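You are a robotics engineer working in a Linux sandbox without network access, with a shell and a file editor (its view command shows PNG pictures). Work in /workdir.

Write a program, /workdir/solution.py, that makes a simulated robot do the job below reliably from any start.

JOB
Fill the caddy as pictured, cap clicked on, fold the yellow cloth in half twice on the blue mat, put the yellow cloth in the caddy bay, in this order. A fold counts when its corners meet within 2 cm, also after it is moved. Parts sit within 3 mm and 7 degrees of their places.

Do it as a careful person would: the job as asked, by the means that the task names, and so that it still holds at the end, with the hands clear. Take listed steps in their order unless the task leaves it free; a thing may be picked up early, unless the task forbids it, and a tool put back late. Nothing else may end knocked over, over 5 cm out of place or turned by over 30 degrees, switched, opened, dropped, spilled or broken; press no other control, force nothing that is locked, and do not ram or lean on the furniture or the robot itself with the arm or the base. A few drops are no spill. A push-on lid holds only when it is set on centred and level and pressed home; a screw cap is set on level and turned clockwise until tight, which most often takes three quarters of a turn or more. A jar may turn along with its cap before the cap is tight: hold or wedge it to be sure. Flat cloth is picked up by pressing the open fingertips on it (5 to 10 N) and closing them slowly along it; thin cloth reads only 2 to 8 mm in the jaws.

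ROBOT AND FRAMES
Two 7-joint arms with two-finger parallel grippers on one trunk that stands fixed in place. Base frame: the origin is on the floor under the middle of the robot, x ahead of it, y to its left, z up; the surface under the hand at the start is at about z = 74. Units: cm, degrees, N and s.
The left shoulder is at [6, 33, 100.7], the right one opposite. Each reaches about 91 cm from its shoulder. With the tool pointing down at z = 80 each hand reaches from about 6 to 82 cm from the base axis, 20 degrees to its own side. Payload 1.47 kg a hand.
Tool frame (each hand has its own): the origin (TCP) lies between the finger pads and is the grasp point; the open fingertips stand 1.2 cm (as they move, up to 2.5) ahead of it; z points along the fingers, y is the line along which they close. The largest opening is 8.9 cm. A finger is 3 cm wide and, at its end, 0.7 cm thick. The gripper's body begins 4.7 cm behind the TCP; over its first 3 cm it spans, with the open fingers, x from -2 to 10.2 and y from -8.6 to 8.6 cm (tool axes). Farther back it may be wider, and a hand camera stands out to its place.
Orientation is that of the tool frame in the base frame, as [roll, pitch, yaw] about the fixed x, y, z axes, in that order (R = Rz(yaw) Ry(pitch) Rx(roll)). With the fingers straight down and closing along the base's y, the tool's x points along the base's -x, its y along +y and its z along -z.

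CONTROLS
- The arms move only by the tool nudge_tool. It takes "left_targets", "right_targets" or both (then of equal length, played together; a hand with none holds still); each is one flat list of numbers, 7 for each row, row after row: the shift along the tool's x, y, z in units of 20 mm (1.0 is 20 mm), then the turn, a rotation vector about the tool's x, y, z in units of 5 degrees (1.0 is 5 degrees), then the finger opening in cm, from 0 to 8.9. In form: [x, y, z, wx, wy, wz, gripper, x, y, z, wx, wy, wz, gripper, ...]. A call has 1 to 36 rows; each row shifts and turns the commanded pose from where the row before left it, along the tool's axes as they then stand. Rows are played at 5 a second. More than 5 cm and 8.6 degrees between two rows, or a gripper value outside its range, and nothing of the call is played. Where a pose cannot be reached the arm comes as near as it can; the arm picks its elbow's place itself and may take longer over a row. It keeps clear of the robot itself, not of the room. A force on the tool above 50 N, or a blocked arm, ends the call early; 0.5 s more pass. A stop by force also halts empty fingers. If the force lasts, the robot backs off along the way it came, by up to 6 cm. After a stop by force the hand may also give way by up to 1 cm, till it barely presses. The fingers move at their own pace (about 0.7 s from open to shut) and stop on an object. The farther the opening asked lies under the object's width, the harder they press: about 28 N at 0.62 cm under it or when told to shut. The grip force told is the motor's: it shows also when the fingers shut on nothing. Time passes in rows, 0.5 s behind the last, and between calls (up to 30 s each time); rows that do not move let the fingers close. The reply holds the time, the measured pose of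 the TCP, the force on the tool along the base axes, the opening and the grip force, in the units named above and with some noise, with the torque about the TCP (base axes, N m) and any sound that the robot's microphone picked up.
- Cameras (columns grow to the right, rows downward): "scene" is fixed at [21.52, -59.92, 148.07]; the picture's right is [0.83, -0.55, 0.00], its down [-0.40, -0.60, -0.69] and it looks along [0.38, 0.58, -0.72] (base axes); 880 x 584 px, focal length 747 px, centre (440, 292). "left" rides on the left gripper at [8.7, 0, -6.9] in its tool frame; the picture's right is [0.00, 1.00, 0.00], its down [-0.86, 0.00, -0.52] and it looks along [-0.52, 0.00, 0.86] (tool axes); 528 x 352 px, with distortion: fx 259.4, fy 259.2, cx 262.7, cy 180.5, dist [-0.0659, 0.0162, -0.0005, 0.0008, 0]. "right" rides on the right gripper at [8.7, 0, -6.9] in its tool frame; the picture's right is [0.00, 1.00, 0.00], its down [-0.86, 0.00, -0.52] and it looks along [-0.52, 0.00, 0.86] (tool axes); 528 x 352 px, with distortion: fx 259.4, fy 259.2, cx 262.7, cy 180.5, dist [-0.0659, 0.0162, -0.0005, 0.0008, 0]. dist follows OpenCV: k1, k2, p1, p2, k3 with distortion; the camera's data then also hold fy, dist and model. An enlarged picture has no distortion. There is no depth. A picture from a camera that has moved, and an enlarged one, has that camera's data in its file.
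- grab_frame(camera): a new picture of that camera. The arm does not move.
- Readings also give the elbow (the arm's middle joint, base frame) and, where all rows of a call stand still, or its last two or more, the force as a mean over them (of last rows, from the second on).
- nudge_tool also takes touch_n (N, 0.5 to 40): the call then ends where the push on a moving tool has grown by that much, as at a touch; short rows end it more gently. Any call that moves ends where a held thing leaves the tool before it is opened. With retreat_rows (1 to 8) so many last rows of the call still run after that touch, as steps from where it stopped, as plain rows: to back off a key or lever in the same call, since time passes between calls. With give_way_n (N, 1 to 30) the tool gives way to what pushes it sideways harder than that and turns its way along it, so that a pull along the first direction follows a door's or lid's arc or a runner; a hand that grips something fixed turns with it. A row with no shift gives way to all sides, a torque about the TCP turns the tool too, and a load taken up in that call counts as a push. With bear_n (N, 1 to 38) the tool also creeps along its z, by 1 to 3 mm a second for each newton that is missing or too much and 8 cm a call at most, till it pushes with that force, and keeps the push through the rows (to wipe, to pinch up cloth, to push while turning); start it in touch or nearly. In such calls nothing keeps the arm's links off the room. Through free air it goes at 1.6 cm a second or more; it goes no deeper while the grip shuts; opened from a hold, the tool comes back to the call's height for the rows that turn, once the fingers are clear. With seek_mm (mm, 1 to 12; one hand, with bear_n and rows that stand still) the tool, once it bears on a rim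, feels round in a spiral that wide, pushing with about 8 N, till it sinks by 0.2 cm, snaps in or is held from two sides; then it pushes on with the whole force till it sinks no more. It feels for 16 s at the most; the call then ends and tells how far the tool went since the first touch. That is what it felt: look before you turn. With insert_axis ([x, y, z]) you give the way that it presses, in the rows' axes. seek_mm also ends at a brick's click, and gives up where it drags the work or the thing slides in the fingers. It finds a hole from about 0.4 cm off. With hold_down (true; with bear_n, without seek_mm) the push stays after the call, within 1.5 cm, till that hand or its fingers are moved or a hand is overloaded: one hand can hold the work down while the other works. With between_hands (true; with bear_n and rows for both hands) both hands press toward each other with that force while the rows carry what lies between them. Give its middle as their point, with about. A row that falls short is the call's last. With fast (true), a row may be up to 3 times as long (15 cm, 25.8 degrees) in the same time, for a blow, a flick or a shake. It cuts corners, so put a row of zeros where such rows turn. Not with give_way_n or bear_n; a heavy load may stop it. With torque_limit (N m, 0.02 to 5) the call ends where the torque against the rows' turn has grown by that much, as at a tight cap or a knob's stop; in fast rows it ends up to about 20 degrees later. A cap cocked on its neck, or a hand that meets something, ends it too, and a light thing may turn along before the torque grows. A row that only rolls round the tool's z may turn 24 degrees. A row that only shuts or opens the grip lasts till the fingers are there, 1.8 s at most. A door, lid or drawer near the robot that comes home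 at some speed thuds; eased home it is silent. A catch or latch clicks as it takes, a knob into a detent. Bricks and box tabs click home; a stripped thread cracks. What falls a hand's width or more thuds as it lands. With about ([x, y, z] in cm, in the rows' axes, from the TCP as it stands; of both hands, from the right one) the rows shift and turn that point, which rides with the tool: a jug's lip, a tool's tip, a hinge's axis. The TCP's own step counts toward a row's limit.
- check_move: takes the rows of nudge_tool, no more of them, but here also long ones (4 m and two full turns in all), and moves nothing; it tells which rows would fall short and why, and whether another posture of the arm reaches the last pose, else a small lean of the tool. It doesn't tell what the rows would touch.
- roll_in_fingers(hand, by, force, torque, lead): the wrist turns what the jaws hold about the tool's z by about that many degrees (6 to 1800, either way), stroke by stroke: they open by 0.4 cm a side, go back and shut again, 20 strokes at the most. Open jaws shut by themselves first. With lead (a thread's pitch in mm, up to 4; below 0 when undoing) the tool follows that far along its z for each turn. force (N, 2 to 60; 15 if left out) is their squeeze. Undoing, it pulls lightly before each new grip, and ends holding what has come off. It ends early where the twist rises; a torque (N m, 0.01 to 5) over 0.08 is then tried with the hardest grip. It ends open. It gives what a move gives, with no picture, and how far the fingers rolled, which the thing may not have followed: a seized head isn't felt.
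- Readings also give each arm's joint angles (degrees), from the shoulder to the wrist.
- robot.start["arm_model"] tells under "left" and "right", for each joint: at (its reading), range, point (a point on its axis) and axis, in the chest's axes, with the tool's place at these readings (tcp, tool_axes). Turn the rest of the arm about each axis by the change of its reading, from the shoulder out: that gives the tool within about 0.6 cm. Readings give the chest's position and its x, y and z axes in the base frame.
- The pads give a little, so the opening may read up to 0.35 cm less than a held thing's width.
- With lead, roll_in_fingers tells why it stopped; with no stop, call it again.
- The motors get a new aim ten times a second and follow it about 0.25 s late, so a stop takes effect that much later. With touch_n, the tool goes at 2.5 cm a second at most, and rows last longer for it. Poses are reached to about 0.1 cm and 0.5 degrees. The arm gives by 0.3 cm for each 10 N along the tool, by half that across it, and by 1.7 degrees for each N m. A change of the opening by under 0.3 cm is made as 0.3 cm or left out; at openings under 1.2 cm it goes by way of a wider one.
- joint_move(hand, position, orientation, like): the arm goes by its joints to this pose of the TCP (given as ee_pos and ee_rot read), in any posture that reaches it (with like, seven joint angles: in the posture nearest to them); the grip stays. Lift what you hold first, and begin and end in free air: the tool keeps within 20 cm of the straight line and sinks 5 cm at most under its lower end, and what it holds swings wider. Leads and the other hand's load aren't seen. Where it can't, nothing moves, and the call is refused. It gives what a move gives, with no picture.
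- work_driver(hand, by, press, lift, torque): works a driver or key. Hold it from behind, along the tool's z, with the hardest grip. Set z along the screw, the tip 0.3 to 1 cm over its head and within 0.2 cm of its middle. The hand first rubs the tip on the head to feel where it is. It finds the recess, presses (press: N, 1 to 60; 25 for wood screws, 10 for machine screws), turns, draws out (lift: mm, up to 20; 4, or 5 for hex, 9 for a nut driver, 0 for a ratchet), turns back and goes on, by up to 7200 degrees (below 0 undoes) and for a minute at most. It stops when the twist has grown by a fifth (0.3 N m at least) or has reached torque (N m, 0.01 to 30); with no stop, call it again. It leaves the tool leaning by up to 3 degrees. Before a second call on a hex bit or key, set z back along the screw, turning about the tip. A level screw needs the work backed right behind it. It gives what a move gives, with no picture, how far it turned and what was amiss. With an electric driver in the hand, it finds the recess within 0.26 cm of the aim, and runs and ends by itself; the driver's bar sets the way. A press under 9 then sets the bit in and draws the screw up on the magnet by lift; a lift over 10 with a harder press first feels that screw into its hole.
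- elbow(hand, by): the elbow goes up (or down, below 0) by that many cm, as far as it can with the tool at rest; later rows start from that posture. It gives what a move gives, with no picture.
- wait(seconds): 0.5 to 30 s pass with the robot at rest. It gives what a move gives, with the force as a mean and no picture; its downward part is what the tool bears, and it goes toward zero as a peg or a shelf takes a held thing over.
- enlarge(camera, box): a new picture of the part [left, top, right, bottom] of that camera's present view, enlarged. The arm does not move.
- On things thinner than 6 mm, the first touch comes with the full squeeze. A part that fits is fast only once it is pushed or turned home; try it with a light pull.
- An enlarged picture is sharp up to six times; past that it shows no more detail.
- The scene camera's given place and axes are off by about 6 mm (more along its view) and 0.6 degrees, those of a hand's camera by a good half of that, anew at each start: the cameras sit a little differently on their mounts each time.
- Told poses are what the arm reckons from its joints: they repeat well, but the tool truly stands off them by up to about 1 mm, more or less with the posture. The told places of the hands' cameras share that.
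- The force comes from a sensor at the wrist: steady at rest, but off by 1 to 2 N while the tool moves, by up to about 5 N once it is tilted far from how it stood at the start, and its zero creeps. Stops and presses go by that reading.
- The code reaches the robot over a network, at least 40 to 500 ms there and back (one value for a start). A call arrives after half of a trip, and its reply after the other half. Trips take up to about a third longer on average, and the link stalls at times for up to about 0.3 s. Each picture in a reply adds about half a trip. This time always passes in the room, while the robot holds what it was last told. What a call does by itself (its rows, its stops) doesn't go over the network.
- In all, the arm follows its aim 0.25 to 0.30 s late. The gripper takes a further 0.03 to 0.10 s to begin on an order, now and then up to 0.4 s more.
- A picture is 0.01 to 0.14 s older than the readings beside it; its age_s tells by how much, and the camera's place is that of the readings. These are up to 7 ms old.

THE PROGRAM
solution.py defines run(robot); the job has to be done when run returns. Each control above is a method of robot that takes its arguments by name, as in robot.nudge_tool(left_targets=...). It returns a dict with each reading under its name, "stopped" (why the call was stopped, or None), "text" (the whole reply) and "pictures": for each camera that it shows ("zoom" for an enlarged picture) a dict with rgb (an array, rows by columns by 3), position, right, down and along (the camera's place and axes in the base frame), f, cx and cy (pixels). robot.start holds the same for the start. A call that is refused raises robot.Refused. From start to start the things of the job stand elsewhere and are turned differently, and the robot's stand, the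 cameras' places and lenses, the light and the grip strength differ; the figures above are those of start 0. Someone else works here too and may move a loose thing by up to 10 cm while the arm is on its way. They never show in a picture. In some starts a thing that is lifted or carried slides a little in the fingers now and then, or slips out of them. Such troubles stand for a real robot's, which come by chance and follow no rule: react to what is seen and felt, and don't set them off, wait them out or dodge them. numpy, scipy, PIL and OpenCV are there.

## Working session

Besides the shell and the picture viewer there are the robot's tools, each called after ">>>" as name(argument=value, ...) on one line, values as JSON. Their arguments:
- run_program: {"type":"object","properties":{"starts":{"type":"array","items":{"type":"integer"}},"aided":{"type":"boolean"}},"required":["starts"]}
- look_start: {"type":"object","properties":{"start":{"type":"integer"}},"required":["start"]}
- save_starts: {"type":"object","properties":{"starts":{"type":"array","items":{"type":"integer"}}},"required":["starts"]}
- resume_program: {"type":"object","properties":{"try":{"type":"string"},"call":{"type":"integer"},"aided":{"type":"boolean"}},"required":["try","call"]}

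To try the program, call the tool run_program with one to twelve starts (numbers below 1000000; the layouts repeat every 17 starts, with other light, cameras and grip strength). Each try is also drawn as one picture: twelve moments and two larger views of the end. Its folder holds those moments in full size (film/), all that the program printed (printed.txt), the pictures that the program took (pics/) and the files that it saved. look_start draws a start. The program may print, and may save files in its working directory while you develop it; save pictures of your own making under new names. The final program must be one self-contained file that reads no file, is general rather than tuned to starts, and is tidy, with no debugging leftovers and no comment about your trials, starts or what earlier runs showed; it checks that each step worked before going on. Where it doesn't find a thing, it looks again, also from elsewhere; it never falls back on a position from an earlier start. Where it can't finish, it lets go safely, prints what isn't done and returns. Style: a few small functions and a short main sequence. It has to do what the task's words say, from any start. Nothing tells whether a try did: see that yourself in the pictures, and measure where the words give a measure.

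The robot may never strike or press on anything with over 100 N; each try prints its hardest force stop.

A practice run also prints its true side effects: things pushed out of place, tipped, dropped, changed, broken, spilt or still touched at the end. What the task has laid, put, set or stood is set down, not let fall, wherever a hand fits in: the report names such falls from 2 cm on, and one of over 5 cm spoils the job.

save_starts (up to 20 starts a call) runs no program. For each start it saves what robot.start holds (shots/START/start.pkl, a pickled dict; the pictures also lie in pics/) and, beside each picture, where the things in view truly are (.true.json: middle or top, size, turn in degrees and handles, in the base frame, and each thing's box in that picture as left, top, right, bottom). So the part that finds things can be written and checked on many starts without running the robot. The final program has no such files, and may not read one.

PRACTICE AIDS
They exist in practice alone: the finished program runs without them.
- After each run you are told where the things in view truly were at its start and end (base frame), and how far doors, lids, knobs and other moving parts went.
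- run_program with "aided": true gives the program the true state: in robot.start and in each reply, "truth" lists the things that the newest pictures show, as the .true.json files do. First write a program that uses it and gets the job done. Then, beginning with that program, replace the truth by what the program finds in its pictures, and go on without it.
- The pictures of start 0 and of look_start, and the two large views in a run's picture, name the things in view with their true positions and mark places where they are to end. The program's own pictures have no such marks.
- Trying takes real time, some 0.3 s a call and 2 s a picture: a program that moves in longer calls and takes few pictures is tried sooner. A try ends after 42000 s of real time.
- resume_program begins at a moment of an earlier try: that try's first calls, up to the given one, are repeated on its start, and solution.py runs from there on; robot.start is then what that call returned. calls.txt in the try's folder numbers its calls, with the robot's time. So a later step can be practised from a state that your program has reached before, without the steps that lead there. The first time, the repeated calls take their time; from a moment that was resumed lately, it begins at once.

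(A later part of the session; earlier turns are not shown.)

```bash
cd /workdir; cat src/b_find.py
```

```text
# ---------------------------------------------------------------- finding the caddy, the mat and the parts

# bands: (bottom, top, radius, top face in sight, has the part's colour); socket: place in the row of rings
Part = namedtuple("Part", "name radius height hold colour bands socket ring")
POT = Part("putty pot", 2.35, 4.2, 4.9, (130, 35, 0.2), [(3.2, 4.2, 2.35, True, True)], 6.59, 2.54)
SWAB = Part("swab tube", 1.3, 8.0, 6.3, (26, 9, 0.45),
            [(7.0, 8.0, 1.3, True, True), (3.0, 5.9, 1.2, False, True)], 1.28, 1.48)
BRUSH = Part("dust brush", 1.05, 8.8, 5.6, (5, 14, 0.38),
             [(0.15, 5.2, 0.85, False, True), (6.2, 8.2, 1.05, True, False)], -2.615, 1.13)
SPRAY = Part("screen spray", 1.7, 10.6, 6.8, (198, 12, 0.25),
             [(0.15, 2.7, 1.67, False, True), (7.3, 7.8, 1.67, True, True)], -7.12, 1.94)
CAP = Part("spray cap", 1.3, 2.8, 3.3, (223, 12, 0.2), [(0.1, 2.7, 1.3, True, True)], -7.12, None)
Sighting = namedtuple("Sighting", "score foot")
SURE, LIKELY = 1.08, 0.92
SOCKETED = (POT, SWAB, BRUSH, SPRAY)
SOCKET_ROW, DIVIDER, BAY = 9.59, 6.13, -3.5
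RIM = np.array([9.65, 13.14])
FLOOR, RING_TOP, RIM_TOP = TABLE + 0.4, TABLE + 2.36, TABLE + 2.6
MAT_HALF = np.array([19.0, 20.5])
MAT_BLUE = (215, 14, 0.35)


def caddy_lines():
    """Points on the bright top edges of the caddy (rings, rim, divider) and the level normals there."""
    points, normals = [], []
    for part in SOCKETED:
        for normal in heading(np.arange(0, 360, 20 / part.ring)):
            points.append(at((part.socket, SOCKET_ROW) + normal * part.ring, RING_TOP))
            normals.append(normal)
    for y in (RIM[1], DIVIDER, -RIM[1]):
        for x in np.arange(-8.5, 8.6, 0.5):
            points.append((x, y, RIM_TOP))
            normals.append(LEFT)
    for x in (RIM[0], -RIM[0]):
        for y in np.arange(-12, 12.1, 0.5):
            points.append((x, y, RIM_TOP))
            normals.append(AHEAD)
    return np.array(points), np.c_[normals, np.zeros(len(normals))]


CADDY_POINTS, CADDY_NORMALS = caddy_lines()


def on_caddy(points, pose):
    """Caddy points in the base frame; pose is x, y, yaw and two slopes, for it may rest on the mat's edge."""
    points = np.array(points, float)
    points[..., 2] += (points[..., :2] @ pose[3:] + abs(pose[3:]) @ RIM) / 100
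    return placed(points, pose)


def match_caddy(shots, near, half, yaws):
    """The caddy's rough pose: where its edges best cover the pictures' thin bright lines."""
    step, size = 0.2, 85
    plan = grid(near, half + size * step, step, RIM_TOP)
    greys = [np.log(shot.colour(plan).min(-1) + 20) for shot in shots]
    lines = sum(np.minimum(cv2.morphologyEx(grey, cv2.MORPH_TOPHAT, np.ones((5, 5), np.uint8)), 0.2) for grey in greys)
    lines = cv2.GaussianBlur(lines, (0, 0), 1) - cv2.GaussianBlur(lines, (0, 0), 4)
    best = (-np.inf, None)
    for yaw in yaws:
        cells = np.rint(placed(CADDY_POINTS, np.array([0, 0, yaw]))[:, :2] / step).astype(int) + size
        stencil = np.zeros((2 * size + 1,) * 2, np.float32)
        stencil[tuple(cells.T)] = 1
        _, score, _, (j, i) = cv2.minMaxLoc(cv2.matchTemplate(lines, stencil, cv2.TM_CCORR))
        best = max(best, (score, (*plan[i + size, j + size, :2], yaw, 0, 0)))
    return np.array(best[1])


def trace_caddy(shot, pose, span):
    """Which of the caddy's edge points have a bright line within span of them, and its pixels."""
    offsets = np.arange(-span - 0.16, span + 0.17, 0.02)
    normals = placed(CADDY_NORMALS, np.array([0, 0, pose[2]]))
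    probes = on_caddy(CADDY_POINTS, pose)[:, None] + normals[:, None] * offsets[:, None]
    grey = shot.colour(probes).min(-1)
    slope = np.gradient(np.log(grey + 20), axis=1) / 0.02
    rise, fall = slope[:, :-16], -slope[:, 16:]
    best = (np.minimum(rise, fall) + 0.3 * (rise + fall)).argmax(1)
    rows = np.arange(len(best))
    seen = (np.minimum(rise, fall)[rows, best] > 0.25) & (grey.min(1) > 0) & (grey[rows, best + 8] > 70)
    return seen, shot.pixel(probes[rows, best + 8])[seen]


def edge_errors(shot, pose, seen, pixels):
    """How far (cm) the traced pixels lie beside the caddy's edges."""
    points = on_caddy(CADDY_POINTS[seen], pose)
    normals = placed(CADDY_NORMALS[seen], np.array([0, 0, pose[2]]))
    here = shot.pixel(points)
    square = across(shot.pixel(points + 0.1 * np.cross(normals, [0, 0, 1])) - here)
    scale = ((shot.pixel(points + 0.1 * normals) - here) * square).sum(1)
    return 0.1 * ((pixels - here) * square).sum(1) / np.where(scale == 0, 1, scale)


def fit_caddy(shots, pose, mount=None):
    """Refines the pose and, if given, the camera's mount; also tells the share of edge points that agree."""
    def errors(values):
        if mount is not None:
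            for shot in shots:
                shot.remount(values[5:])
        return np.concatenate([(values[3:5] - pose[3:]) * stiffness, values[5:] * 0.2]
                              + [edge_errors(shot, values[:5], *trace) for shot, trace in zip(shots, traces)])

    stiffness = 1 if mount is None else 0.1
    values, traces = np.r_[pose, [] if mount is None else mount], []
    for span in (0.9, 0.6, 0.3, 0.2):
        traces = [trace_caddy(shot, values[:5], span) for shot in shots]
        if sum(seen.sum() for seen, _ in traces) < 30:
            return values, 0
        values = least_squares(errors, values, loss="cauchy", f_scale=span / 5).x
    return values, (abs(errors(values)) < 0.08).sum() / len(CADDY_POINTS) / len(shots)


def follow_caddy(shot, last):
    """The caddy's pose in this picture, given where it stood last, or None."""
    rough = match_caddy([shot], last, 13, last[2] + np.arange(-42, 43, 3.0))
    pose, share = fit_caddy([shot], np.r_[rough[:3], last[3:]])
    return pose if share > 0.25 else None


def socket_of(part, caddy):
    return on_caddy([part.socket, SOCKET_ROW, FLOOR], caddy)


def find_mat(shots):
    """The middle of the mat, which lies square to the robot, or None."""
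    step = 0.25
    plan = grid((60, 10), 50, step, TABLE + 0.1)
    blue = np.zeros(plan.shape[:2], bool)
    for shot in shots:
        blue |= has_colour(shot.colour(plan), *MAT_BLUE)
    size = np.rint(2 * MAT_HALF / step).astype(int)
    stencil = np.pad(np.ones(size, np.float32), 6, constant_values=-1)
    _, score, _, (j, i) = cv2.minMaxLoc(cv2.matchTemplate(blue.astype(np.float32), stencil, cv2.TM_CCORR))
    return plan[i + 6, j + 6, :2] + MAT_HALF - step / 2 if score > 0.5 * size.prod() else None


def find_edge(shot, mat):
    """The x of the table's front edge: where its bright top ends in front of the mat."""
    plan = grid(mat - (22, 12), 6, 0.05, TABLE)[40:-65]
    grey = np.log(shot.colour(plan).mean(-1) + 20)
    return plan[3 + np.median(grey[6:] - grey[:-6], axis=1).argmax(), 0, 0]


def outline_of(part, margin, hidden):
    """Points just inside and outside the part's edges and points in its colour; x is toward the camera."""
    inside, outside, coloured = [], [], []
    for bottom, top, radius, lid, tinted in part.bands:
        bottom = max(bottom, hidden)
        near = heading(np.linspace(-70, 70, 9))
        edges = [(n, bottom) for n in near] + [(-n if lid else n, top) for n in near]
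        edges += [(side * LEFT, z) for side in (1, -1) for z in np.arange(bottom + 0.25, top, 0.5)]
        inside += [at(n * (radius - margin), z) for n, z in edges]
        outside += [at(n * (radius + margin), z) for n, z in edges]
        if tinted:
            coloured += [at(n * radius * 0.9, z) for n in near[1::2] for z in np.linspace(bottom, top, 5)[1:-1]]
            coloured += [at(n * radius * 0.8, top) for n in heading(np.arange(-120, 121, 30)) if lid]
    return np.array(inside), np.array(outside), np.array(coloured)


def facing(shot, feet, points):
    """The model points for a part at each of these feet, turned toward the camera."""
    toward = unit(shot.eye[:2] - feet[:, :2])[:, None]
    level = points[:, :1] * toward + points[:, 1:2] * across(toward)
    return feet[:, None] + np.concatenate([level, np.broadcast_to(points[:, 2:], (*level.shape[:2], 1))], -1)


def find_part(shot, part, feet, hidden=0):
    """At which of these places the part most likely stands upright, its lowest cm hidden."""
    def edge_steps(feet, margin):
        inside, outside, _ = (shot.colour(facing(shot, feet, points)) for points in outline_of(part, margin, hidden))
        return length(np.log(inside + 20) - np.log(outside + 20))

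    feet = feet.reshape(-1, 3)
    share = has_colour(shot.colour(facing(shot, feet, outline_of(part, 0, hidden)[2])), *part.colour).mean(1)
    feet, share = feet[share > 0.4], share[share > 0.4]
    if not len(feet):
        return Sighting(0, None)
    score = np.minimum(edge_steps(feet, 0.25) / 0.4, 1).mean(1) + 0.3 * share
    foot = feet[score.argmax()]
    for half, step, margin in ((0.4, 0.08, 0.12), (0.12, 0.02, 0.06)):
        feet = grid(foot, half, step, foot[2]).reshape(-1, 3)
        foot = feet[np.sqrt(edge_steps(feet, margin)).mean(1).argmax()]
    return Sighting(score.max(), foot)


# ---------------------------------------------------------------- finding the cloth

class Cloth:
    """The cloth's outline, anticlockwise seen from above, as a picture shows it at height z."""

    STEP = 0.1

    def __init__(self, shot, near, z):
        plan = grid(near, 36, self.STEP, z)
        red, green, blue = np.moveaxis(shot.colour(plan), -1, 0)
        yellow = ((np.minimum(red, green) - blue) / (red + 15) > 0.4).astype(np.uint8)
        rings, _ = cv2.findContours(yellow, cv2.RETR_EXTERNAL, cv2.CHAIN_APPROX_NONE)
        ring = max(rings, key=cv2.contourArea, default=np.zeros((1, 1, 2), np.int32))
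        self.area = cv2.contourArea(ring) * self.STEP ** 2
        ring = gaussian_filter1d(plan[ring[:, 0, 1], ring[:, 0, 0], :2], 1.5, axis=0, mode="wrap")
        way = np.cumsum(length(ring - np.roll(ring, 1, 0))) + 1e-6
        even = np.arange(0, way[-1], self.STEP)
        self.ring = np.stack([np.interp(even, way, values, period=way[-1]) for values in ring.T], -1)
        self.middle, sides, turn = cv2.minAreaRect(self.ring.astype(np.float32))
        self.middle = np.array(self.middle)
        self.ahead = heading((turn + 45) % 90 - 45)
        self.depth, self.width = np.ptp(self.ring @ self.ahead), np.ptp(self.ring @ across(self.ahead))
        self.fullness = self.area / max(np.prod(sides), 1)

    def walk(self, index, distance):
        """The point that far along the outline."""
        return self.ring[(index + round(distance / self.STEP)) % len(self.ring)]

    def corner(self, degrees):
        """The index of the sharp corner that lies farthest in this direction."""
        index = np.arange(len(self.ring))
        bluntness = angle((self.walk(index, -2.5) - self.ring).T) - angle((self.walk(index, 2.5) - self.ring).T)
        bluntness %= 360
        sharp = (bluntness == minimum_filter1d(bluntness, 25, mode="wrap")) & (bluntness < 128)
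        return (self.ring @ heading(degrees) + 100 * sharp).argmax()

    def grip_at(self, index, way):
        """Where to pinch the edge that leaves this corner (way 1: anticlockwise), and the edge's direction."""
        tip = self.ring[index]
        along, side = (unit(self.walk(index, sign * 3.5) - self.walk(index, sign * 0.4)) for sign in (way, -way))
        inward = way * across(along)
        skew = np.clip(side @ along / max(side @ inward, 0.1), -0.2, 0.5)
        return tip + inward * 2.35 + along * (PARAM.get("along", 1.0) + 2.35 * skew), along

    def side(self, outward):
        """The middle of the straight side that faces this way, and the direction from there into the cloth."""
        band = self.ring[self.ring @ outward > (self.ring @ outward).max() - 2.5]
        first, last = (band[(band @ (outward + way * across(outward))).argmax()] for way in (-1, 1))
        return (first + last) / 2, across(unit(last - first))

    def is_rectangle(self, width, depth, fullness):
        """Whether width and depth lie in these ranges and the outline fills so much of its box."""
        return width[0] < self.width < width[1] and depth[0] < self.depth < depth[1] and self.fullness > fullness
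```

```bash
cd /workdir; cat src/c_fill.py
```

```text
# ---------------------------------------------------------------- filling the caddy

Grasp = namedtuple("Grasp", "yaw lean")


class Bench:
    """What is known of the things on the table."""

    VIEWS = ((-3, -24, 0), (6, -30, 25), (-7, -28, -50), (-5, -12, 60), (8, -12, 0), (-6, -42, 20))

    def __init__(self, arms):
        self.arms, self.loose, self.seated = arms, {}, []
        shots = [Shot(arms.robot.start["pictures"][hand], np.zeros(6)) for hand in HANDS]
        for hand in HANDS:
            arms.unwind(hand, PARK[hand], 0)
        self.mat = self._find_mat(shots)
        self.caddy = self._find_caddy()
        self.edge = find_edge(arms.look_at("right", self.mat - (13, 12), 32), self.mat)

    def _find_mat(self, shots):
        for xy in ((58, 15), (45, 15), (68, 10)):
            if find_mat(shots) is None:
                shots.append(self.arms.look_at("left", np.array(xy)))
        self.arms.park("left")
        if find_mat(shots) is None:
            raise Stuck("the mat was not found")
        return find_mat(shots)

    def _view(self, x, y, yaw):
        return self.arms.look_at("right", np.array([self.mat[0] + x, y]), yaw=yaw)

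    def _find_caddy(self):
        """Finds the caddy, the parts around it and, from three sides of it, how the right camera truly sits."""
        for views in (self.VIEWS[:3], self.VIEWS[3:], self.VIEWS):
            wide = [self._view(*view) for view in views]
            rough = match_caddy(wide, (self.mat[0], -20), 28, np.arange(-180, 180, 3.0))
            middle = on_caddy([0, 4, RIM_TOP], rough)[:2]
            near = [self.arms.look_at("right", middle, 32, yaw) for yaw in (-70, 15, 100)]
            rough = match_caddy(near, rough, 12, rough[2] + np.arange(-30, 31, 2.0))
            values, share = fit_caddy(wide + near, rough, np.zeros(6))
            print("CAL", values, share)
            if share > 0.55:
                self.arms.mount["right"] = values[5:]
                feet = self.table_top(rough, 42)
                for part in (*SOCKETED, CAP):
                    self.note(part, [find_part(shot, part, feet) for shot in wide + near])
                return values[:5]
        raise Stuck("the caddy was not found")

    def note(self, part, sightings):
        """Keeps the best of these sightings as the part's place; False if none is good enough."""
        score, foot = max(sightings, key=lambda sighting: sighting.score)
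        print("  note", part.name, np.array([s.score for s in sightings]), foot, truth(self.arms, part.name))
        if score > LIKELY:
            self.loose[part.name] = foot
        return score > LIKELY

    def follow(self, shot):
        """Keeps up with the caddy, which someone may have moved; False if the picture doesn't show it."""
        caddy = follow_caddy(shot, self.caddy)
        self.caddy = self.caddy if caddy is None else caddy
        return caddy is not None

    def table_top(self, near, half):
        """Places near this one where a loose part may stand."""
        feet = grid(near, half, 0.3, TABLE).reshape(-1, 3)
        on_mat = (abs(feet[:, :2] - self.mat) < MAT_HALF).all(1)
        feet[on_mat, 2] += 0.1
        leaflet = (feet[:, 0] > self.mat[0] + 19) & (feet[:, 1] > self.mat[1] - 23)
        return feet[(feet[:, 0] > self.mat[0] - 21.5) & ~leaflet]

    def survey(self, wanted):
        """Looks over the table from one place after another till the wanted part is surely seen."""
        sightings = []
        for view in self.VIEWS:
            shot = self._view(*view)
            self.follow(shot)
            feet = self.table_top(self.caddy, 42)
            found = {part.name: find_part(shot, part, feet) for part in (*SOCKETED, CAP) if part not in self.seated}
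            self.loose.update({name: foot for name, (score, foot) in found.items() if score > SURE})
            sightings.append(found[wanted.name])
            if sightings[-1].score > SURE:
                break
        if not self.note(wanted, sightings):
            raise Stuck(f"the {wanted.name} was not found")

    def obstacles(self, but=None):
        """Points on what stands about, carried on downward, since the hand comes from above."""
        feet = [(part, socket_of(part, self.caddy)) for part in self.seated if part is not CAP]
        feet += [(part, self.loose[part.name]) for part in (*SOCKETED, CAP) if part.name in self.loose]
        tops = [foot + at(n * part.radius, part.height) for part, foot in feet if part is not but
                for n in heading(np.arange(0, 360, 30))]
        tops += list(on_caddy(CADDY_POINTS[CADDY_POINTS[:, 2] == RIM_TOP], self.caddy))
        tops += [at(self.mat + (20 + 0.35 * z, y), TABLE + z) for y in range(-24, 25, 2) for z in range(2, 27, 2)]
        return np.concatenate([np.array(tops) - (0, 0, drop) for drop in (0, 1.5, 3, 4.5, 6)])


def clearance(points, position, grasp, opening):
    """The least distance from the hand to the points."""
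    local = (points - position) @ tool_axes(*grasp)
    local[:, 1] = abs(local[:, 1])
    pad, tip = opening / 2, fingertip(opening)
    boxes = np.array([[(-1.5, pad, tip - 1.5), (1.5, pad + 0.8, tip)],
                      [(-1.5, pad, tip - 3.8), (1.5, pad + 1.5, tip - 1.5)],
                      [(-1.9, 0, -4.7), (1.9, pad + 3.6, tip - 3.8)],
                      [(-2.2, 0, -9), (10.5, max(pad + 4.2, 6.5), -4.7)],
                      [(-7, 0, -30), (11, 7, -9)]])
    return min(length(np.maximum(np.maximum(low - local, local - high), 0)).min() for low, high in boxes)


def roomiest_grasp(points, position, tilt, opening):
    """The grasp with this tilt that is in reach and has the most room, with a score for it."""
    outward = angle(position - SHOULDER["right"])
    best = (-np.inf, None)
    for turn in range(-130, 131, 10):
        grasp = Grasp(outward + turn, heading(outward + turn) * tilt)
        wrist = position - WRIST_BACK * tool_axes(*grasp)[:, 2] - SHOULDER["right"]
        if reaches("right", at(position, CARRY), grasp.lean) and length(wrist[:2]) > 20:
            room = min(clearance(points, position, grasp, opening), 1.5)
            best = max(best, (room - abs(turn - 30) / 500 - tilt / 100, grasp), key=lambda pair: pair[0])
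    return best


def plan_grasps(bench, part):
    """How to hold the part where it stands and where it goes; the tilt is the same, so it stays upright."""
    points = bench.obstacles(but=part)
    start, goal = bench.loose[part.name] + (0, 0, part.hold), seat_of(part, bench.caddy) + (0, 0, part.hold)
    beside = bench.obstacles(but=SPRAY if part is CAP else part)
    beside = beside[length(beside[:, :2] - start[:2]) > part.radius + 0.1]
    plans = [(roomiest_grasp(points, start, tilt, 2 * part.radius + 1.8),
              roomiest_grasp(beside, goal, tilt, 2 * part.radius + 0.7)) for tilt in range(0, 36, 5)]
    pick, place = max(plans, key=lambda plan: min(plan[0][0], plan[1][0]))
    print("PLAN", part.name, pick, place)
    if pick[1] is None or place[1] is None:
        raise Stuck(f"the {part.name} is out of reach")
    return pick[1], place[1]


def seat_of(part, caddy):
    """Where the part's foot belongs."""
    return socket_of(part, caddy) + (0, 0, 8.3 if part is CAP else 0)


def pick_part(bench, part, grasp):
    """Takes the part and lifts it; returns the TCP's height over its foot, or None if it is not in the hand."""
    arms, foot = bench.arms, bench.loose[part.name]
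    hover = part.height + 4.3
    arms.go("right", dict(p=at(foot, CARRY), **grasp._asdict(), grip=2 * part.radius + 1.8))
    arms.go("right", dict(p=foot + (0, 0, max(hover, 9))))
    score, foot = find_part(arms.look("right"), part, bench.table_top(foot, 2.4))
    print("PICK", part.name, round(score, 2), foot, truth(arms, part.name))
    if score > LIKELY - 0.1:
        arms.go("right", dict(xy=foot[:2]), dict(z=foot[2] + hover - 1))
        if arms.go("right", dict(p=foot + (0, 0, part.hold)), step=1.5, touch_n=4):
            arms.go("right", dict(p=foot + (0, 0, part.hold)), dict(grip=2 * part.radius - 1))
            hold = arms.position("right")[2] - foot[2]
            print("  held", arms.width("right"), arms.position("right") - foot, arms.force("right"))
            if holds(arms, part) and arms.go("right", dict(z=CARRY), step=3) and holds(arms, part):
                bench.loose[part.name] = foot
                return hold
    print("  pick failed", arms.reply["stopped"])
    let_go(arms, part, 1.8)
    return None


def holds(arms, part):
    return abs(arms.width("right") - 2 * part.radius + 0.2) < 0.45


def let_go(arms, part, room):
    arms.go("right", dict(z=arms.position("right")[2] + 0.05), dict(grip=2 * part.radius + room), {}, dict(z=CARRY), step=3)


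def lower_into_seat(bench, part, grasp, hold):
    """Brings the held part over its seat and down; True if it went in."""
    arms = bench.arms
    for _ in range(3):
        seat = seat_of(part, bench.caddy)
        arms.rise("right")
        arms.go("right", dict(p=at(seat, CARRY), **grasp._asdict()), step=3.5)
        seen = bench.follow(arms.look("right"))
        print("OVER", seen, bench.caddy, truth(arms, "white caddy"), truth(arms, part.name), arms.position("right"))
        if not holds(arms, part):
            return False
        if not seen or length(seat_of(part, bench.caddy) - seat) > 1:
            continue
        goal = seat_of(part, bench.caddy) + (0, 0, hold)
        arms.go("right", dict(xy=goal[:2]), dict(p=goal + (0, 0, 3.6)), step=3)
        arms.go("right", dict(p=goal - (0, 0, 0.6)), step=0.6, touch_n=6)
        print("  down", arms.position("right") - goal, arms.force("right"), arms.reply["stopped"] is not None)
        if arms.position("right")[2] > goal[2] + 1.2 and holds(arms, part):
            down = [float(v) for v in -tool_axes(*grasp)[2]]
            arms.go("right", {}, {}, bear_n=8, seek_mm=5, insert_axis=down)
            print("  seek", arms.position("right") - goal, arms.reply["text"][-300:])
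        if arms.position("right")[2] < goal[2] + 1.2 and holds(arms, part):
            return True
    return False


def put_back(bench, part, grasp, hold):
    arms, foot = bench.arms, bench.loose[part.name]
    arms.rise("right")
    arms.go("right", dict(p=at(foot, CARRY), **grasp._asdict()), dict(z=foot[2] + hold + 3), step=3)
    arms.go("right", dict(z=foot[2] + hold - 0.5), step=0.6, touch_n=3)
    let_go(arms, part, 1.8)


def push_till_click(arms, force):
    for _ in range(2):
        arms.go("right", dict(z=arms.position("right")[2] - 0.4 - 0.03 * force), step=0.25, touch_n=force)
        print("  press", arms.position("right"), arms.force("right"), "snap" in arms.reply["text"])
        if "snap" in arms.reply["text"] or "click" in arms.reply["text"]:
            return True
        if arms.force("right")[2] > 0.8 * force:
            break
    return False


def click_cap(bench, grasp):
    """Pushes the cap home, in the grip or else with the shut fingertips on its top; True if it clicked."""
    arms = bench.arms
    clicked = "snap" in arms.reply["text"] or push_till_click(arms, 14)
    let_go(arms, CAP, 0.7)
    if not clicked:
        axes = tool_axes(*grasp)
        lowest = axes[:, 2] * fingertip(0) - axes[:, 0] * 1.3 * (length(grasp.lean) > 0)
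        top = seat_of(CAP, bench.caddy) + (0, 0, CAP.height) - lowest
        arms.go("right", dict(xy=top[:2], grip=0.6), dict(z=top[2] + 2))
        arms.go("right", dict(z=top[2] - 0.5), step=0.6, touch_n=4)
        clicked = "snap" in arms.reply["text"] or push_till_click(arms, 40)
        arms.rise("right")
    return clicked


def is_seated(bench, part):
    """Whether a slanting look from one side or another shows the part upright in its seat."""
    outward = angle(seat_of(part, bench.caddy) - SHOULDER["right"])
    for turn in (20, -40, 80):
        beside = seat_of(part, bench.caddy)[:2] + heading(outward + turn - 90) * 9 - heading(outward + turn) * 2
        shot = bench.arms.look_at("right", beside, 36, outward + turn)
        bench.follow(shot)
        seat = seat_of(part, bench.caddy)
        score, foot = find_part(shot, part, grid(seat, 0.9, 0.3, seat[2]), hidden=0 if part is CAP else 2.2)
        print("SEATED", part.name, round(score, 2), None if foot is None else foot - seat, seat, truth(bench.arms, part.name), bench.arms.reply["time"])
        if score > LIKELY - 0.1 and length(foot - seat) < 0.6:
            return True
    return False


def put_in_caddy(bench, part):
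    arms = bench.arms
    for _ in range(5):
        bench.survey(part)
        pick, place = plan_grasps(bench, part)
        hold = pick_part(bench, part, pick)
        if hold is None:
            continue
        if not lower_into_seat(bench, part, place, hold) and holds(arms, part):
            put_back(bench, part, pick, hold)
            continue
        if part is CAP and holds(arms, part) and not click_cap(bench, place):
            raise Stuck("the cap did not click on")
        let_go(arms, part, 0.7)
        if is_seated(bench, part):
            del bench.loose[part.name]
            bench.seated.append(part)
            return
    raise Stuck(f"the {part.name} is not in its place")
```

```bash
cd /workdir; cat src/d_cloth.py
```

```text
# ---------------------------------------------------------------- spreading and folding the cloth

SIDE, LAYER, MAT_TOP = 29.5, 0.13, TABLE + 0.1
Pinch = namedtuple("Pinch", "spot yaw lean")
Grip = namedtuple("Grip", "y yaw splay")
OVERHANG, FLAP = 2.4, 1.7


def see_cloth(bench, near, hand="right", z=MAT_TOP + 0.1, distance=46):
    """The cloth's outline, from a picture that has it in the middle; looks elsewhere if it isn't near."""
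    arms = bench.arms
    arms.park("left" if hand == "right" else "right")
    for elsewhere in ((0, 18), (0, -8), (-5, -25), (5, 25)):
        shot = arms.look_at(hand, near, distance)
        cloth = Cloth(shot, near, z)
        print("  SEE", cloth.middle, "area %.0f w %.2f d %.2f full %.3f turn %.1f" % (cloth.area, cloth.width, cloth.depth, cloth.fullness, angle(cloth.ahead)), own(arms), arms.reply["time"], time.strftime("%H:%M"))
        if cloth.area > 80 and length(cloth.middle - near) < 9:
            return cloth
        near = cloth.middle if cloth.area > 20 else bench.mat + elsewhere
    raise Stuck("the cloth was not found")


def work_place(bench):
    """The near right corner of the square in which the cloth is spread: in reach, and clear of the caddy."""
    near = max(bench.mat[0] - 19, 32)
    x, y, z = bench.obstacles().T
    beside = (x < near + 30) & (z > TABLE + 1) & (y < bench.mat[1]) & (x < bench.mat[0] + 18)
    room = np.where(x > near + 21, 2.5, np.where(z > TABLE + 5, 6.5, 3))
    return np.array([near, np.max(y + room, where=beside, initial=max(bench.mat[1] - 17.5, -8))])


def pinch_at(hand, spot, yaw, lean=UPRIGHT):
    """A pinch that is in reach; it leans only along its ridge, so that both fingertips bear alike."""
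    return Pinch(spot, yaw, lean_to_reach(hand, at(spot, MAT_TOP + 5), heading(yaw), lean))


def press_on_cloth(arms, pinches, opening=4, force=7, height=LAYER):
    """Sets the open fingertips of each hand on the cloth and presses; leaning ones bear with a corner."""
    ways = {}
    for hand in set(HANDS) - set(pinches):
        arms.park(hand)
    for hand, (spot, yaw, lean) in pinches.items():
        axes = tool_axes(yaw, lean)
        middle = spot + unit(lean) * min(length(lean) / 8, 1)
        point = at(middle, MAT_TOP + height + 0.1 + 1.5 * abs(axes[2, 0])) - axes[:, 2] * fingertip(opening - 1)
        ways[hand] = [dict(p=point + (0, 0, 8), yaw=yaw, lean=lean, grip=opening),
                      dict(p=point + (0, 0, 0.9)), dict(p=point)]
    arms.move(ways)
    arms.move({hand: [{}] * 4 for hand in pinches}, bear_n=force)


def check_hold(arms, hands, layers=2):
    if min(arms.width(hand) for hand in hands) < (layers - 1) * LAYER:
        raise Upset("the cloth is not in the fingers")


def pinch_up(arms, pinches):
    """Pinches a ridge of cloth with each hand and lifts it a little."""
    press_on_cloth(arms, pinches)
    arms.move({hand: [dict(grip=0)] for hand in pinches})
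    print("  pinched", W(arms, pinches), [arms.state(hand)[3:6] for hand in pinches], own(arms))
    arms.move({hand: [dict(z=arms.position(hand)[2] + 1.5), {}] for hand in pinches}, step=1)
    print("  freed", W(arms, pinches))
    check_hold(arms, pinches)


def release(arms, shift):
    arms.move({hand: [dict(grip=2), dict(p=arms.position(hand) + at(shift, 1), grip=4), arms.above(hand, TABLE + 10)]
               for hand in HANDS}, step=3)


def carry_between(arms, middle, span, stops, yaws=(90, 90), **options):
    """Takes both hands, span apart, through stops: how far ahead of the middle, how high and how turned."""
    ways = {}
    for hand, side, yaw in zip(HANDS, (0.5, -0.5), yaws):
        ways[hand] = []
        for x, z, turn in stops:
            point = placed([x, side * span, TABLE + z], np.r_[middle, turn])
            lean = lean_to_reach(hand, point, None if turn else AHEAD)
            ways[hand].append(dict(p=point - at(lean, 0) * 0.045, yaw=yaw + turn, lean=lean))
    arms.move(ways, **options)
    check_hold(arms, HANDS)


def lift_both(arms, height):
    arms.move({hand: [arms.above(hand, arms.position(hand)[2] + height)] for hand in HANDS}, step=2.5)


def drag_corner(bench, cloth):
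    """Slides the heap's nearest free corner over the mat, which draws an edge out of the heap."""
    spot, along = cloth.grip_at(cloth.corner(-135), 1)
    spot = spot - along * PARAM.get("dragshift", 0.6)
    print("DRAG", spot, angle(along), work_place(bench))
    press_on_cloth(bench.arms, {"left": pinch_at("left", spot, angle(along))})
    bench.arms.go("left", dict(xy=work_place(bench) + (4, 3.5), yaw=25, lean=UPRIGHT), step=2.5, bear_n=6)
    bench.arms.rise("left")


def corner_pinch(hand, cloth, corner, way, toward_left):
    """A pinch along the edge that leaves this corner, or, if that is out of reach, along the corner's other edge."""
    spot, along = cloth.grip_at(corner, way)
    pinch = pinch_at(hand, spot, angle(along * toward_left))
    spot, along = cloth.grip_at(corner, -way)
    other = pinch_at(hand, spot, pinch.yaw - 90 + (angle(along) - pinch.yaw) % 180 - 90)
    return (other, 0) if length(pinch.lean) > max(length(other.lean), 12) else (pinch, 90)


def spread(bench, cloth, facing_degrees):
    """Lifts the cloth by the edge that faces this way, pulls that taut and lays it out away from the robot."""
    arms, middle = bench.arms, work_place(bench) + (0, SIDE / 2)
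    right, left = sorted(((cloth.corner(facing_degrees - way * 45), way) for way in (1, -1)), key=lambda end: cloth.ring[end[0]] @ (0.6, 1))
    pinches, yaws = zip(corner_pinch("left", cloth, *left, -1), corner_pinch("right", cloth, *right, 1))
    span = length(pinches[0].spot - pinches[1].spot)
    print("SPREAD", facing_degrees, pinches, yaws, span)
    pinch_up(arms, dict(zip(HANDS, pinches)))
    lift_both(arms, 5)
    carry_between(arms, middle, min(span, 25), [(3, 31, 0)], yaws, step=3.5)
    carry_between(arms, middle, SIDE, [(3, 31, 0)], yaws, step=0.4, touch_n=1.5)
    span = arms.position("left")[1] - arms.position("right")[1] - 0.8
    print("  taut", span, own(arms))
    carry_between(arms, middle, min(span, SIDE - 2), [(-3, 28.5, 0), (20, 13, 0), (24.5, 3.8, 0)], yaws, step=2.5)
    release(arms, AHEAD)


def fold_once(bench, cloth):
    """Pinches up the middles of both side edges, so that the halves hang together, and lays them down to the left."""
    arms, pinches = bench.arms, {}
    for hand, way in zip(HANDS, (-1, 1)):
        corner = cloth.corner(angle(cloth.ahead) - way * 135)
        forward = unit(cloth.walk(corner, way * SIDE / 2) - cloth.walk(corner, way * 1))
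        spot = cloth.ring[corner] + forward * (SIDE / 2 - 0.45) + way * across(forward) * 1.5
        pinches[hand] = pinch_at(hand, spot, angle(across(forward)))
    print("FOLD1", pinches)
    arms.park("right")
    pinch_up(arms, pinches)
    span = length(arms.position("left") - arms.position("right")) + 0.6
    middle = np.array([bench.edge + 1.8 + SIDE / 2, max(work_place(bench)[1], 0) + SIDE / 2 + 1])
    lift_both(arms, 12.5)
    carry_between(arms, middle, span, [(3, 19, turn) for turn in range(0, -91, -15)], step=2.5)
    carry_between(arms, middle, span, [(17.5, 17.5, -90), (17.5, 17, -90)], step=2)
    print("  hangs", own(arms), arms.reply["left_joint angles"], arms.reply["right_joint angles"])
    carry_between(arms, middle, span, [(16.5, 16.2, -90), (13, 15.0, -90)], step=1.5)
    print("  brush", own(arms))
    carry_between(arms, middle, span, [(9, 12.5, -90), (4, 8, -90), (0, 3.4, -90)], step=2)
    print("  laid", W(arms), [arms.state(hand)[:6] for hand in HANDS], own(arms))
    release(arms, 0.8 * LEFT)


def slide(arms, cloth, layers, *stops):
    """Presses on the folded cloth and slides it through stops: where its middle goes and how far it has turned."""
    force = PARAM.get("slide", 4)
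    press_on_cloth(arms, {"left": pinch_at("left", cloth.middle, angle(cloth.ahead) + 90)}, 6.5, force, layers * LAYER)
    offset = arms.state("left")[:2] - cloth.middle
    print("SLIDE", cloth.middle, stops, arms.state("left")[:6], own(arms))
    arms.go("left", *[dict(xy=middle + offset, yaw=90 + turn) for middle, turn in stops], {}, step=1, bear_n=force)
    arms.rise("left")


def slide_to_edge(bench, cloth, layers, y):
    """Slides the cloth till its near end hangs out over the table's edge."""
    near = cloth.side(-AHEAD)[0]
    slide(bench.arms, cloth, layers, (np.array([bench.edge - OVERHANG - 0.3 + length(cloth.middle - near), y]), 0))


def by_fingertip(point, yaw, splay, tilt, opening=0):
    """The waypoint that brings the lower fingertip to this point; the hand leans by splay to the left, then by tilt ahead."""
    axes = tool_axes(0, AHEAD * tilt) @ tool_axes(0, UPRIGHT).T @ tool_axes(yaw, LEFT * splay)
    upward = axes[:, 1] * np.sign(axes[2, 1])
    yaw, lean = attitude(axes)
    return dict(p=point + upward * opening / 2 - axes[:, 2] * fingertip(opening), yaw=yaw, lean=lean, grip=opening)


def under_edge(edge, grip, tilt):
    """Waypoints that bring one finger down in front of the table and up under the cloth that hangs over its edge."""
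    sine, cosine = heading(tilt)[::-1]
    opening = min(4.3 / sine, OPEN)
    deep = 1.1 - opening * sine
    under = min(min(2.2, (-1.2 - deep) / cosine) * sine - 1.9, -0.55)
    stops = [(-4, 9, opening), (-4, deep, opening), (under, deep, opening), (under, -0.7, opening)]
    stops += [(-0.4, 0.6, gap) for gap in np.linspace(opening, 1.8, 6)]
    return [by_fingertip(np.array([edge + x, grip.y, TABLE + z]), grip.yaw, grip.splay, tilt, gap) for x, z, gap in stops]


def take_at_edge(bench, grips, layers):
    """Grips all layers of the cloth where it hangs over the table's edge, with the hands as flat as the robot's body allows."""
    arms = bench.arms
    for hand, grip in grips.items():
        arms.rise(hand)
        arms.go(hand, by_fingertip(np.array([bench.edge + 3, grip.y - grip.splay / 3, CARRY - 2]), grip.yaw, grip.splay, 10, 6))
    for tilt in range(45, 19, -5):
        ways = {hand: under_edge(bench.edge, grip, tilt) for hand, grip in grips.items()}
        if arms.can(ways):
            break
    print("EDGE", grips, tilt, own(arms))
    arms.move({hand: way[:2] for hand, way in ways.items()}, step=3)
    if PARAM.get("zoom"): arms.robot.grab_frame(camera=hand)
    arms.move({hand: [*way[2:], {}] for hand, way in ways.items()}, step=0.8)
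    print("  under", [arms.force(hand) for hand in grips], own(arms))
    if PARAM.get("zoom"): arms.robot.grab_frame(camera=hand)
    arms.move({hand: [dict(grip=0)] for hand in grips})
    print("  gripped", W(arms, grips), own(arms))
    arms.move({hand: [dict(p=arms.position(hand) + (2, 0, 3)), {}] for hand in grips}, step=1.5)
    print("  freed", W(arms, grips), own(arms))
    if not PARAM.get("lax"): check_hold(arms, grips, layers)


def slip_out(arms, hands, outward):
    """Opens the hands and draws their outer fingers out from under the cloth's edge."""
    arms.move({hand: [dict(p=arms.position(hand) + at(outward * 0.7, 0.25) * gap, grip=gap) for gap in (1.3, 1.8, 2.3)] + [{}]
               for hand in hands}, step=0.6)
    arms.move({hand: [arms.above(hand, TABLE + 12)] for hand in hands}, step=2.5)


def over_strip(grips, x, z, tilt):
    """The waypoints with the fingertips at this x and height, tilted at least so far ahead and in reach."""
    for tilt in range(tilt, 41):
        ways = {hand: by_fingertip(np.array([x, grip.y, TABLE + z]), grip.yaw, grip.splay, tilt) for hand, grip in grips.items()}
        if all(reaches(hand, way["p"] + (1, 0, 0), way["lean"]) for hand, way in ways.items()):
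            break
    return ways


def fold_again(bench, cloth):
    """Slides the strip's near end out over the table's edge, takes it there and lays it on the far end."""
    arms, y = bench.arms, cloth.middle[1]
    slide_to_edge(bench, cloth, 2, y)
    if PARAM.get("zoom"): see_cloth(bench, np.array([bench.edge + 14, y]))
    hand = "left" if bench.edge > 37 else "right"
    grips = {hand: Grip(y - PARAM.get("off", 1.5), 90, 0)}
    if PARAM.get("two"): grips = {"left": Grip(y + 5.7, 90, -9), "right": Grip(y - 5.7, -90, 9)}
    for other in HANDS:
        if other not in grips: arms.park(other)
    take_at_edge(bench, grips, 2)
    h = PARAM.get("h", 5)
    stops = [(4, 4, 20), (12, h, 0), (19, min(h, 6), -5), (cloth.depth - OVERHANG - FLAP - 2, 3, -10), (cloth.depth - OVERHANG - FLAP, 1.2, -20)]
    path = [over_strip(grips, bench.edge + x, z, tilt) for x, z, tilt in stops]
    for part in (path[:2], path[2:3], path[3:]):
        arms.move({hand: [ways[hand] for ways in part] for hand in grips}, step=1.5)
        print("  placed", W(arms, grips), [arms.state(hand)[:6] for hand in grips], own(arms))
        if PARAM.get("zoom"): arms.robot.grab_frame(camera=hand)
    slip_out(arms, grips, AHEAD)
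    return np.array([bench.edge + 20, y])


def hang_at(point, yaw, inward, tilt=0):
    """The waypoint for the right hand's shut fingertips; they lean at least so far inward."""
    axis = inward if inward @ unit(point[:2] - SHOULDER["right"][:2]) > 0.5 else None
    lean = lean_to_reach("right", point + (0, 0, 2.4), axis, inward * tilt)
    return dict(p=point - tool_axes(yaw, lean)[:, 2] * fingertip(0), yaw=yaw, lean=lean)


def turn_open_side(bench, cloth):
    """Turns the twice folded cloth on the mat so that its open side faces the robot."""
    middle = np.array([bench.edge + 12, cloth.middle[1] + 2])
    slide(bench.arms, cloth, 4, (middle, 0), (middle, -90))
    return middle


def lay_in_bay(bench, cloth):
    """Takes the twice folded cloth by its open near side, close to its corners, and draws it down into the bay."""
    arms, hanging, setback = bench.arms, SIDE / 2 - FLAP, PARAM.get("setback", 2.5)
    slide_to_edge(bench, cloth, 4, cloth.middle[1])
    y = cloth.middle[1] - setback
    arms.park("left")
    if PARAM.get("zoom"): see_cloth(bench, np.array([bench.edge + 9, y]), distance=34)
    take_at_edge(bench, {"right": Grip(y, 90, 0)}, 4)
    arms.go("right", *[hang_at(np.array([bench.edge + x, y, TABLE + z]), 90, AHEAD, tilt)
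                       for x, z, tilt in ((4, 7, 25), (6, 12, 10), (7, hanging + 15, 0))], step=2)
    print("  hanging", W(arms, ["right"]), own(arms))
    bay = on_caddy([0, BAY, FLOOR], bench.caddy)
    outward = angle(bay - SHOULDER["right"])
    facing = min(bench.caddy[2] + np.array([0, 90, 180]), key=lambda facing: abs(wrap(facing - outward)))
    facing = outward + wrap(facing - outward)
    yaw = min((facing - 90, facing + 90), key=lambda yaw: abs(yaw - outward - 20) + 60 * np.cos(np.radians(yaw - bench.caddy[2] - 90)))
    inward = heading(facing)

    def point(along, z):
        return bay + at(inward * along - heading(yaw) * setback, z)

    arms.go("right", hang_at(point(5.5, hanging + 14), yaw, inward), hang_at(point(5.5, hanging + 3), yaw, inward), {}, {}, step=3)
    print("  over", W(arms, ["right"]), arms.state("right")[:6], own(arms))
    if PARAM.get("zoom"): arms.robot.grab_frame(camera="right"); arms.robot.grab_frame(camera="scene")
    arms.go("right", hang_at(point(6.5, hanging + 0.5), yaw, inward), hang_at(point(7 - 0.75 * hanging, 0.6 * hanging), yaw, inward, 12),
            hang_at(point(7.4 - hanging, 1.4), yaw, inward, 22), step=1.5)
    print("  laid", W(arms, ["right"]), arms.state("right")[:6], own(arms))
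    slip_out(arms, ["right"], -inward)


def let_cloth_go(arms):
    """After a mishap: lowers what the hands still hold and opens them."""
    for hand in HANDS:
        if 0.1 < arms.width(hand) < 1.5 and arms.position(hand)[2] > TABLE + 8:
            arms.move({hand: [dict(p=at(arms.position(hand)[:2] + (8, 0), TABLE + 6))] for hand in HANDS if arms.width(hand) < 1.5}, step=2.5)
            break
    arms.move({hand: [dict(z=arms.position(hand)[2] + 0.5), dict(grip=4), arms.above(hand, TABLE + 12)] for hand in HANDS}, step=3)


def is_flat(cloth):
    return cloth.is_rectangle((28.6, 30.4), (24.6, 30.4), 0.96)


def is_strip(cloth):
    return cloth.is_rectangle((14.0, 15.6), (27.3, 30.8), 0.94)


def fold_cloth(bench):
    """Spreads the cloth on the mat and folds it twice, going by what each look shows."""
    cloth = see_cloth(bench, bench.mat + (0, 25), "left")
    drag_corner(bench, cloth)
    facing, folds, near = -60, 0, work_place(bench) + (11, SIDE / 2)
    for _ in range(PARAM.get("rounds", 7)):
        cloth = see_cloth(bench, near)
        try:
            if is_flat(cloth):
                fold_once(bench, cloth)
                return see_cloth(bench, np.array([bench.edge + 17.5, max(near[1] - 6, 8)]))
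            else:
                spread(bench, cloth, 90 if facing == 180 and cloth.width < min(cloth.depth - 2, 25) else facing)
                folds, facing = 0, 180
        except Upset as upset:
            print("UPSET", upset)
            let_cloth_go(bench.arms)
    raise Stuck("the cloth is not folded")
```

```bash
cd /workdir; cat dev/m3.py dev/m1.py dev/v.py dev/x0.py dev/dbg.py dev/x.sh dev/dry.py dev/seq.py dev/data.py dev/vis.py; ls runs | tail -30
```

```text
MATS={(55,13,56,-10):0,(50,8,52,-12):1,(60,8,72,-27):2,(45,13,48,-19):3,(60,8,64,-29):4,(60,18,65,-13):5,(60,8,67,-20):6,(55,13,58,-24):7,(70,3,74,-17):8,(50,13,54,-9):9,(55,18,60,-13):10,(70,3,75,-28):11,(60,8,63,-15):12,(60,8,66,-17):13,(70,13,75,-18):14,(60,13,66,-15):15,(60,18,67,-6):16}
def layout(bench): return MATS[min(MATS,key=lambda k:length(np.array(k)-np.r_[bench.mat,bench.caddy[:2]]))]
def run(robot):
    arms=Arms(_spy(robot)); stamp(arms); bench=Bench(arms); k=layout(bench); PARAM.update(VAR.get(k,{})); print('LAYOUT',k,PARAM,'edge',bench.edge); bench.loose={}
    try:
        c=fold_cloth(bench)
        if not c.is_rectangle((13,17),(25,32),0.85): return
        near=fold_again(bench,c); c=see_cloth(bench,near,distance=34,z=MAT_TOP+0.4)
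        if not c.is_rectangle((12,19),(12,18.5),0.7): return
        near=turn_open_side(bench,c); c=see_cloth(bench,near,distance=34,z=MAT_TOP+0.4)
        lay_in_bay(bench,c)
    except (Upset,Stuck) as e: print('END',e); let_cloth_go(arms); return
    see_cloth(bench,on_caddy([0,BAY,FLOOR],bench.caddy)[:2],distance=32,z=FLOOR+0.4)
def run(robot):
    arms=Arms(_spy(robot)); bench=Bench(arms); print('MAT',bench.mat,truth(arms,'blue mat'),truth(arms,'white caddy'))
    for part in (*SOCKETED,CAP): put_in_caddy(bench,part)
    arms.look_at('right',bench.caddy[:2],26,0)
VAR={k:dict(zoom=1,rounds=7,lax=1) for k in range(17)}
for k,off,h,sb in ((0,1.5,5,2.5),(1,0,5,1),(2,2.5,5,2.5),(3,1.5,7,2.5),(5,0,7,3.5),(7,2.5,7,1),(8,1.5,4,2.5),(9,1.5,5,3.5),(14,1.5,10,1),(16,1.5,5,2.5)): VAR[k].update(off=off,h=h,setback=sb)
for k in (4,11): VAR[k].update(two=1,h=8)
def C(): return np.array(_TRUTH['yellow cloth']['own_corners'])
def W(arms,hands=HANDS): return ' '.join('%s w%.2f f%.0f Fz%.0f'%(h[0],arms.width(h),arms.reply[h+'_finger_force'],arms.force(h)[2]) for h in hands)
def strip():
    "left end, right end of the free edge; unit left; unit ahead"
    c=C()[:,:2]; o=np.argsort(c[:,1]); r,l=c[o[:2]].mean(0),c[o[2:]].mean(0); e=unit(l-r); return l,r,e,-across(e)
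def tipat(q,z,yaw,lean,w=3):
    axes=tool_axes(yaw,lean); return at(q,z+1.5*abs(axes[2,0]))-axes[:,2]*fingertip(w)
def stamp(arms,s=''): print('##',s,'sim',arms.reply['time'],time.strftime('%H:%M:%S'))
def zoom(arms,h,box=(174,190,354,310)): arms.robot.enlarge(camera=h,box=list(box))

import builtins, time
np.set_printoptions(precision=2, suppress=True, linewidth=250, legacy='1.25')
def print(*a,**k):
    with open('log.txt','a') as f: builtins.print(*a,file=f,**k)
_TRUTH={}
def _spy(robot):
    class R:
        start=robot.start; Refused=robot.Refused
        def __getattr__(s,n):
            def f(**k):
                r=getattr(robot,n)(**k)
                for t in r.get('truth') or []: _TRUTH[t['name']]=t
                if r.get('stopped') and 'as much as was asked' not in r['stopped']: print('   !!',r['time'],r['stopped'][:110])
                for l in r.get('text','').split('\n'):
                    if l.startswith('heard') or 'out of reach' in l or 'short' in l: print('   !!',r.get('time'),l[:150])
                return r
            return f
    for t in robot.start.get('truth') or []: _TRUTH[t['name']]=t
    return R()
def truth(arms,name):
    for n,t in _TRUTH.items():
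        if name in n: return [t.get('centre') or t.get('top'),t.get('yaw'),t.get('tilt')]
def own(arms):
    t=_TRUTH.get('yellow cloth')
    if not t: return ''
    c=np.array(t['own_corners']); d=c[:,None]-c
    return '|'+' '.join('%.1f,%.1f,%.1f'%(p[0],p[1],p[2]-74) for p in c)+'| gap %.1f/%.1f'%(length(d[...,:2]).max(),length(d).max())
PARAM={}
#!/bin/bash
cd /workdir; cat src/[a-y]_*.py dev/dbg.py dev/x0.py "${@/#/dev/}" > solution.py; python3 -m py_compile solution.py
import sys,os; sys.path.insert(0,'/workdir/dev'); from mock import *; from vis import truth as T
os.chdir('/workdir/tmp'); src=open('/workdir/solution.py').read().replace("with open('log.txt','a') as f: builtins.print(*a,file=f,**k)","pass")
g={}; exec(compile(src,'/workdir/solution.py','exec'),g)
import json
def T(k):
    o={}
    for f in glob.glob(f'/workdir/shots/{k}/pics/*.true.json'):
        for t in json.load(open(f))['things']: o[t['name']]=t
    return o
def rect(c,d,w):
    o=g['Cloth'].__new__(g['Cloth']); P=np.array([(-d,-w),(d,-w),(d,w),(-d,w),(-d,-w)])/2+c
    o.ring=np.concatenate([np.linspace(a,b,int(np.linalg.norm(b-a)*10),endpoint=False) for a,b in zip(P,P[1:])]); o.middle=np.array(c,float); o.ahead=np.array([1.,0]); o.depth=d; o.width=w; return o
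for k in range(17):
    t=T(k); m=Mock('034',0); arms=g['Arms'](m); b=g['Bench'].__new__(g['Bench']); b.arms=arms
    b.mat=np.array(t['blue mat']['top'][:2]); c=t['white caddy']; b.caddy=np.r_[c['centre'][:2],c['yaw'],0,0]; b.seated=list(g['SOCKETED']); b.loose={}; b.edge=b.mat[0]-20.5
    
    for h in g['HANDS']: arms.unwind(h,g['PARK'][h],0)
    w=g['work_place'](b); print('layout',k)
    g['fold_once'](b,rect(w+(14,14.75),28,29.5)); arms.park('left')
    
    n=g['fold_again'](b,rect((b.edge+16.5,max(w[1],0)+8.4),29.6,14.7)); arms.park('right')
    n=g['turn_open_side'](b,rect(n,14.7,15))
    g['lay_in_bay'](b,rect(n,14.7,15)); print('   t',round(m.t), arms.state('right')[3:6].round(), 'caddy',c['yaw']); g['PARAM'].clear()
    for h in g['HANDS']: arms.park(h)
    print('  side spread'); g['spread'](b,rect(w+(14,14.75),28,22),90)
import sys,glob,re; sys.path.insert(0,'/workdir'); sys.path.insert(0,'/workdir/dev')
from vis import *
from montage import montage
# usage: seq.py run starts first cols px [half] [montage cols]: top views of the cloth pictures (first<0: from the end)
run=sys.argv[1]; cols=int(sys.argv[4]); first=int(sys.argv[3]); px=int(sys.argv[5]); half=float(sys.argv[6]) if len(sys.argv)>6 else 19; ims=[];lab=[]
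for s in sys.argv[2].split(','):
    d=f'/workdir/runs/{run}_start{s}'; fs=[f for f in sorted(glob.glob(d+'/pics/*.png')) if '/000_' not in f and f.endswith(('left.png','right.png'))]
    log=open(d+'/log.txt').read(); see=re.findall(r'SEE \[\s*(\S+)\s+(\S+?)\s*\]',log)
    ids=re.findall(r'SEE .* #(\d+)',log)
    row=list(zip([fs[int(i)] for i in ids] if ids else fs[7:],see))[first:][:cols]
    for f,c in row: ims.append(topview(loadpic(f[:-4]),np.array(c,float),half,74.2,px/half/2)[:px,:px,::-1].copy()); lab.append(s+':'+f.split('/')[-1][:3])
    if len(sys.argv)<=7:
        for _ in range(cols-len(row)): ims.append(ims[-1]*0); lab.append('')
montage(ims,int(sys.argv[7]) if len(sys.argv)>7 else cols,'/workdir/tmp/m.png',1,lab)
"collects the pictures of the unfolded cloth with its true corners"
import sys,glob,re,pickle; sys.path.insert(0,'/workdir'); sys.path.insert(0,'/workdir/dev')
from vis import *
out=[]
for d in sorted(glob.glob('/workdir/runs/0[3-9]*_start*')):
    try: log=open(d+'/log.txt').read()
    except: continue
    log=re.split('FOLD1',log)[0]
    see=re.findall(r'SEE \[\s*(\S+)\s+(\S+?)\s*\][^|\n]*\|([^|]*)\|',log)
    if not see: continue
    fs=[f for f in sorted(glob.glob(d+'/pics/*.png')) if '/000_' not in f and f.endswith(('left.png','right.png'))]
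    first=next((i for i,f in enumerate(fs) if f.endswith('left.png') and i>=6),None)
    if first is None: continue
    for n,(f,(x,y,c)) in enumerate(zip(fs[first:],see)):
        out.append(dict(f=f[:-4],n=n,mid=np.array([x,y],float),c=np.array([p.split(',') for p in c.split()],float),k=int(d.split('start')[1])%17,run=d.split('/')[-1]))
pickle.dump(out,open('/workdir/tmp/data.pkl','wb')); print(len(out),sorted({o['run'][:3] for o in out}))
import cv2, numpy as np, pickle, json
def loadpic(path):
    p=json.load(open(path+'.json')); p={k:(np.array(v) if isinstance(v,list) else v) for k,v in p.items()}
    p['rgb']=cv2.imread(path+'.png')[...,::-1].copy(); return p
def project(pic,P):
    P=np.asarray(P,float); d=P-pic['position']
    z=d@pic['along']; x=d@pic['right']/z; y=d@pic['down']/z
    if 'dist' in pic:
        k1,k2,p1,p2,k3=pic['dist']; r2=x*x+y*y; g=1+k1*r2+k2*r2*r2+k3*r2**3
        x,y=x*g+2*p1*x*y+p2*(r2+2*x*x), y*g+p1*(r2+2*y*y)+2*p2*x*y
    return np.stack([pic['cx']+pic['f']*x,pic['cy']+pic.get('fy',pic['f'])*y],-1)
def topview(pic,c,half,z,res):
    "far (+x) is up, +y is left"
    n=int(2*half*res); a=half-(np.arange(n)+0.5)/res
    X,Y=np.meshgrid(c[0]+a,c[1]+a,indexing='ij')
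    uv=project(pic,np.stack([X,Y,np.full_like(X,z)],-1)).astype(np.float32)
    return cv2.remap(pic['rgb'],uv[...,0],uv[...,1],cv2.INTER_LINEAR)
def truth(i):
    T={}
    for c in ['scene','left','right']:
        for t in json.load(open(f'/workdir/shots/{i}/pics/000_{c}.true.json'))['things']: T[t['name']]=t
    return T
036_start7
036_start8
036_start9
037_start11
038_start11
039_start11
040_start0
040_start1
040_start11
040_start14
040_start16
040_start2
040_start3
040_start4
040_start5
040_start7
040_start8
040_start9
041_start0
041_start1
041_start11
041_start14
041_start16
041_start2
041_start3
041_start4
041_start5
041_start7
041_start8
041_start9
```

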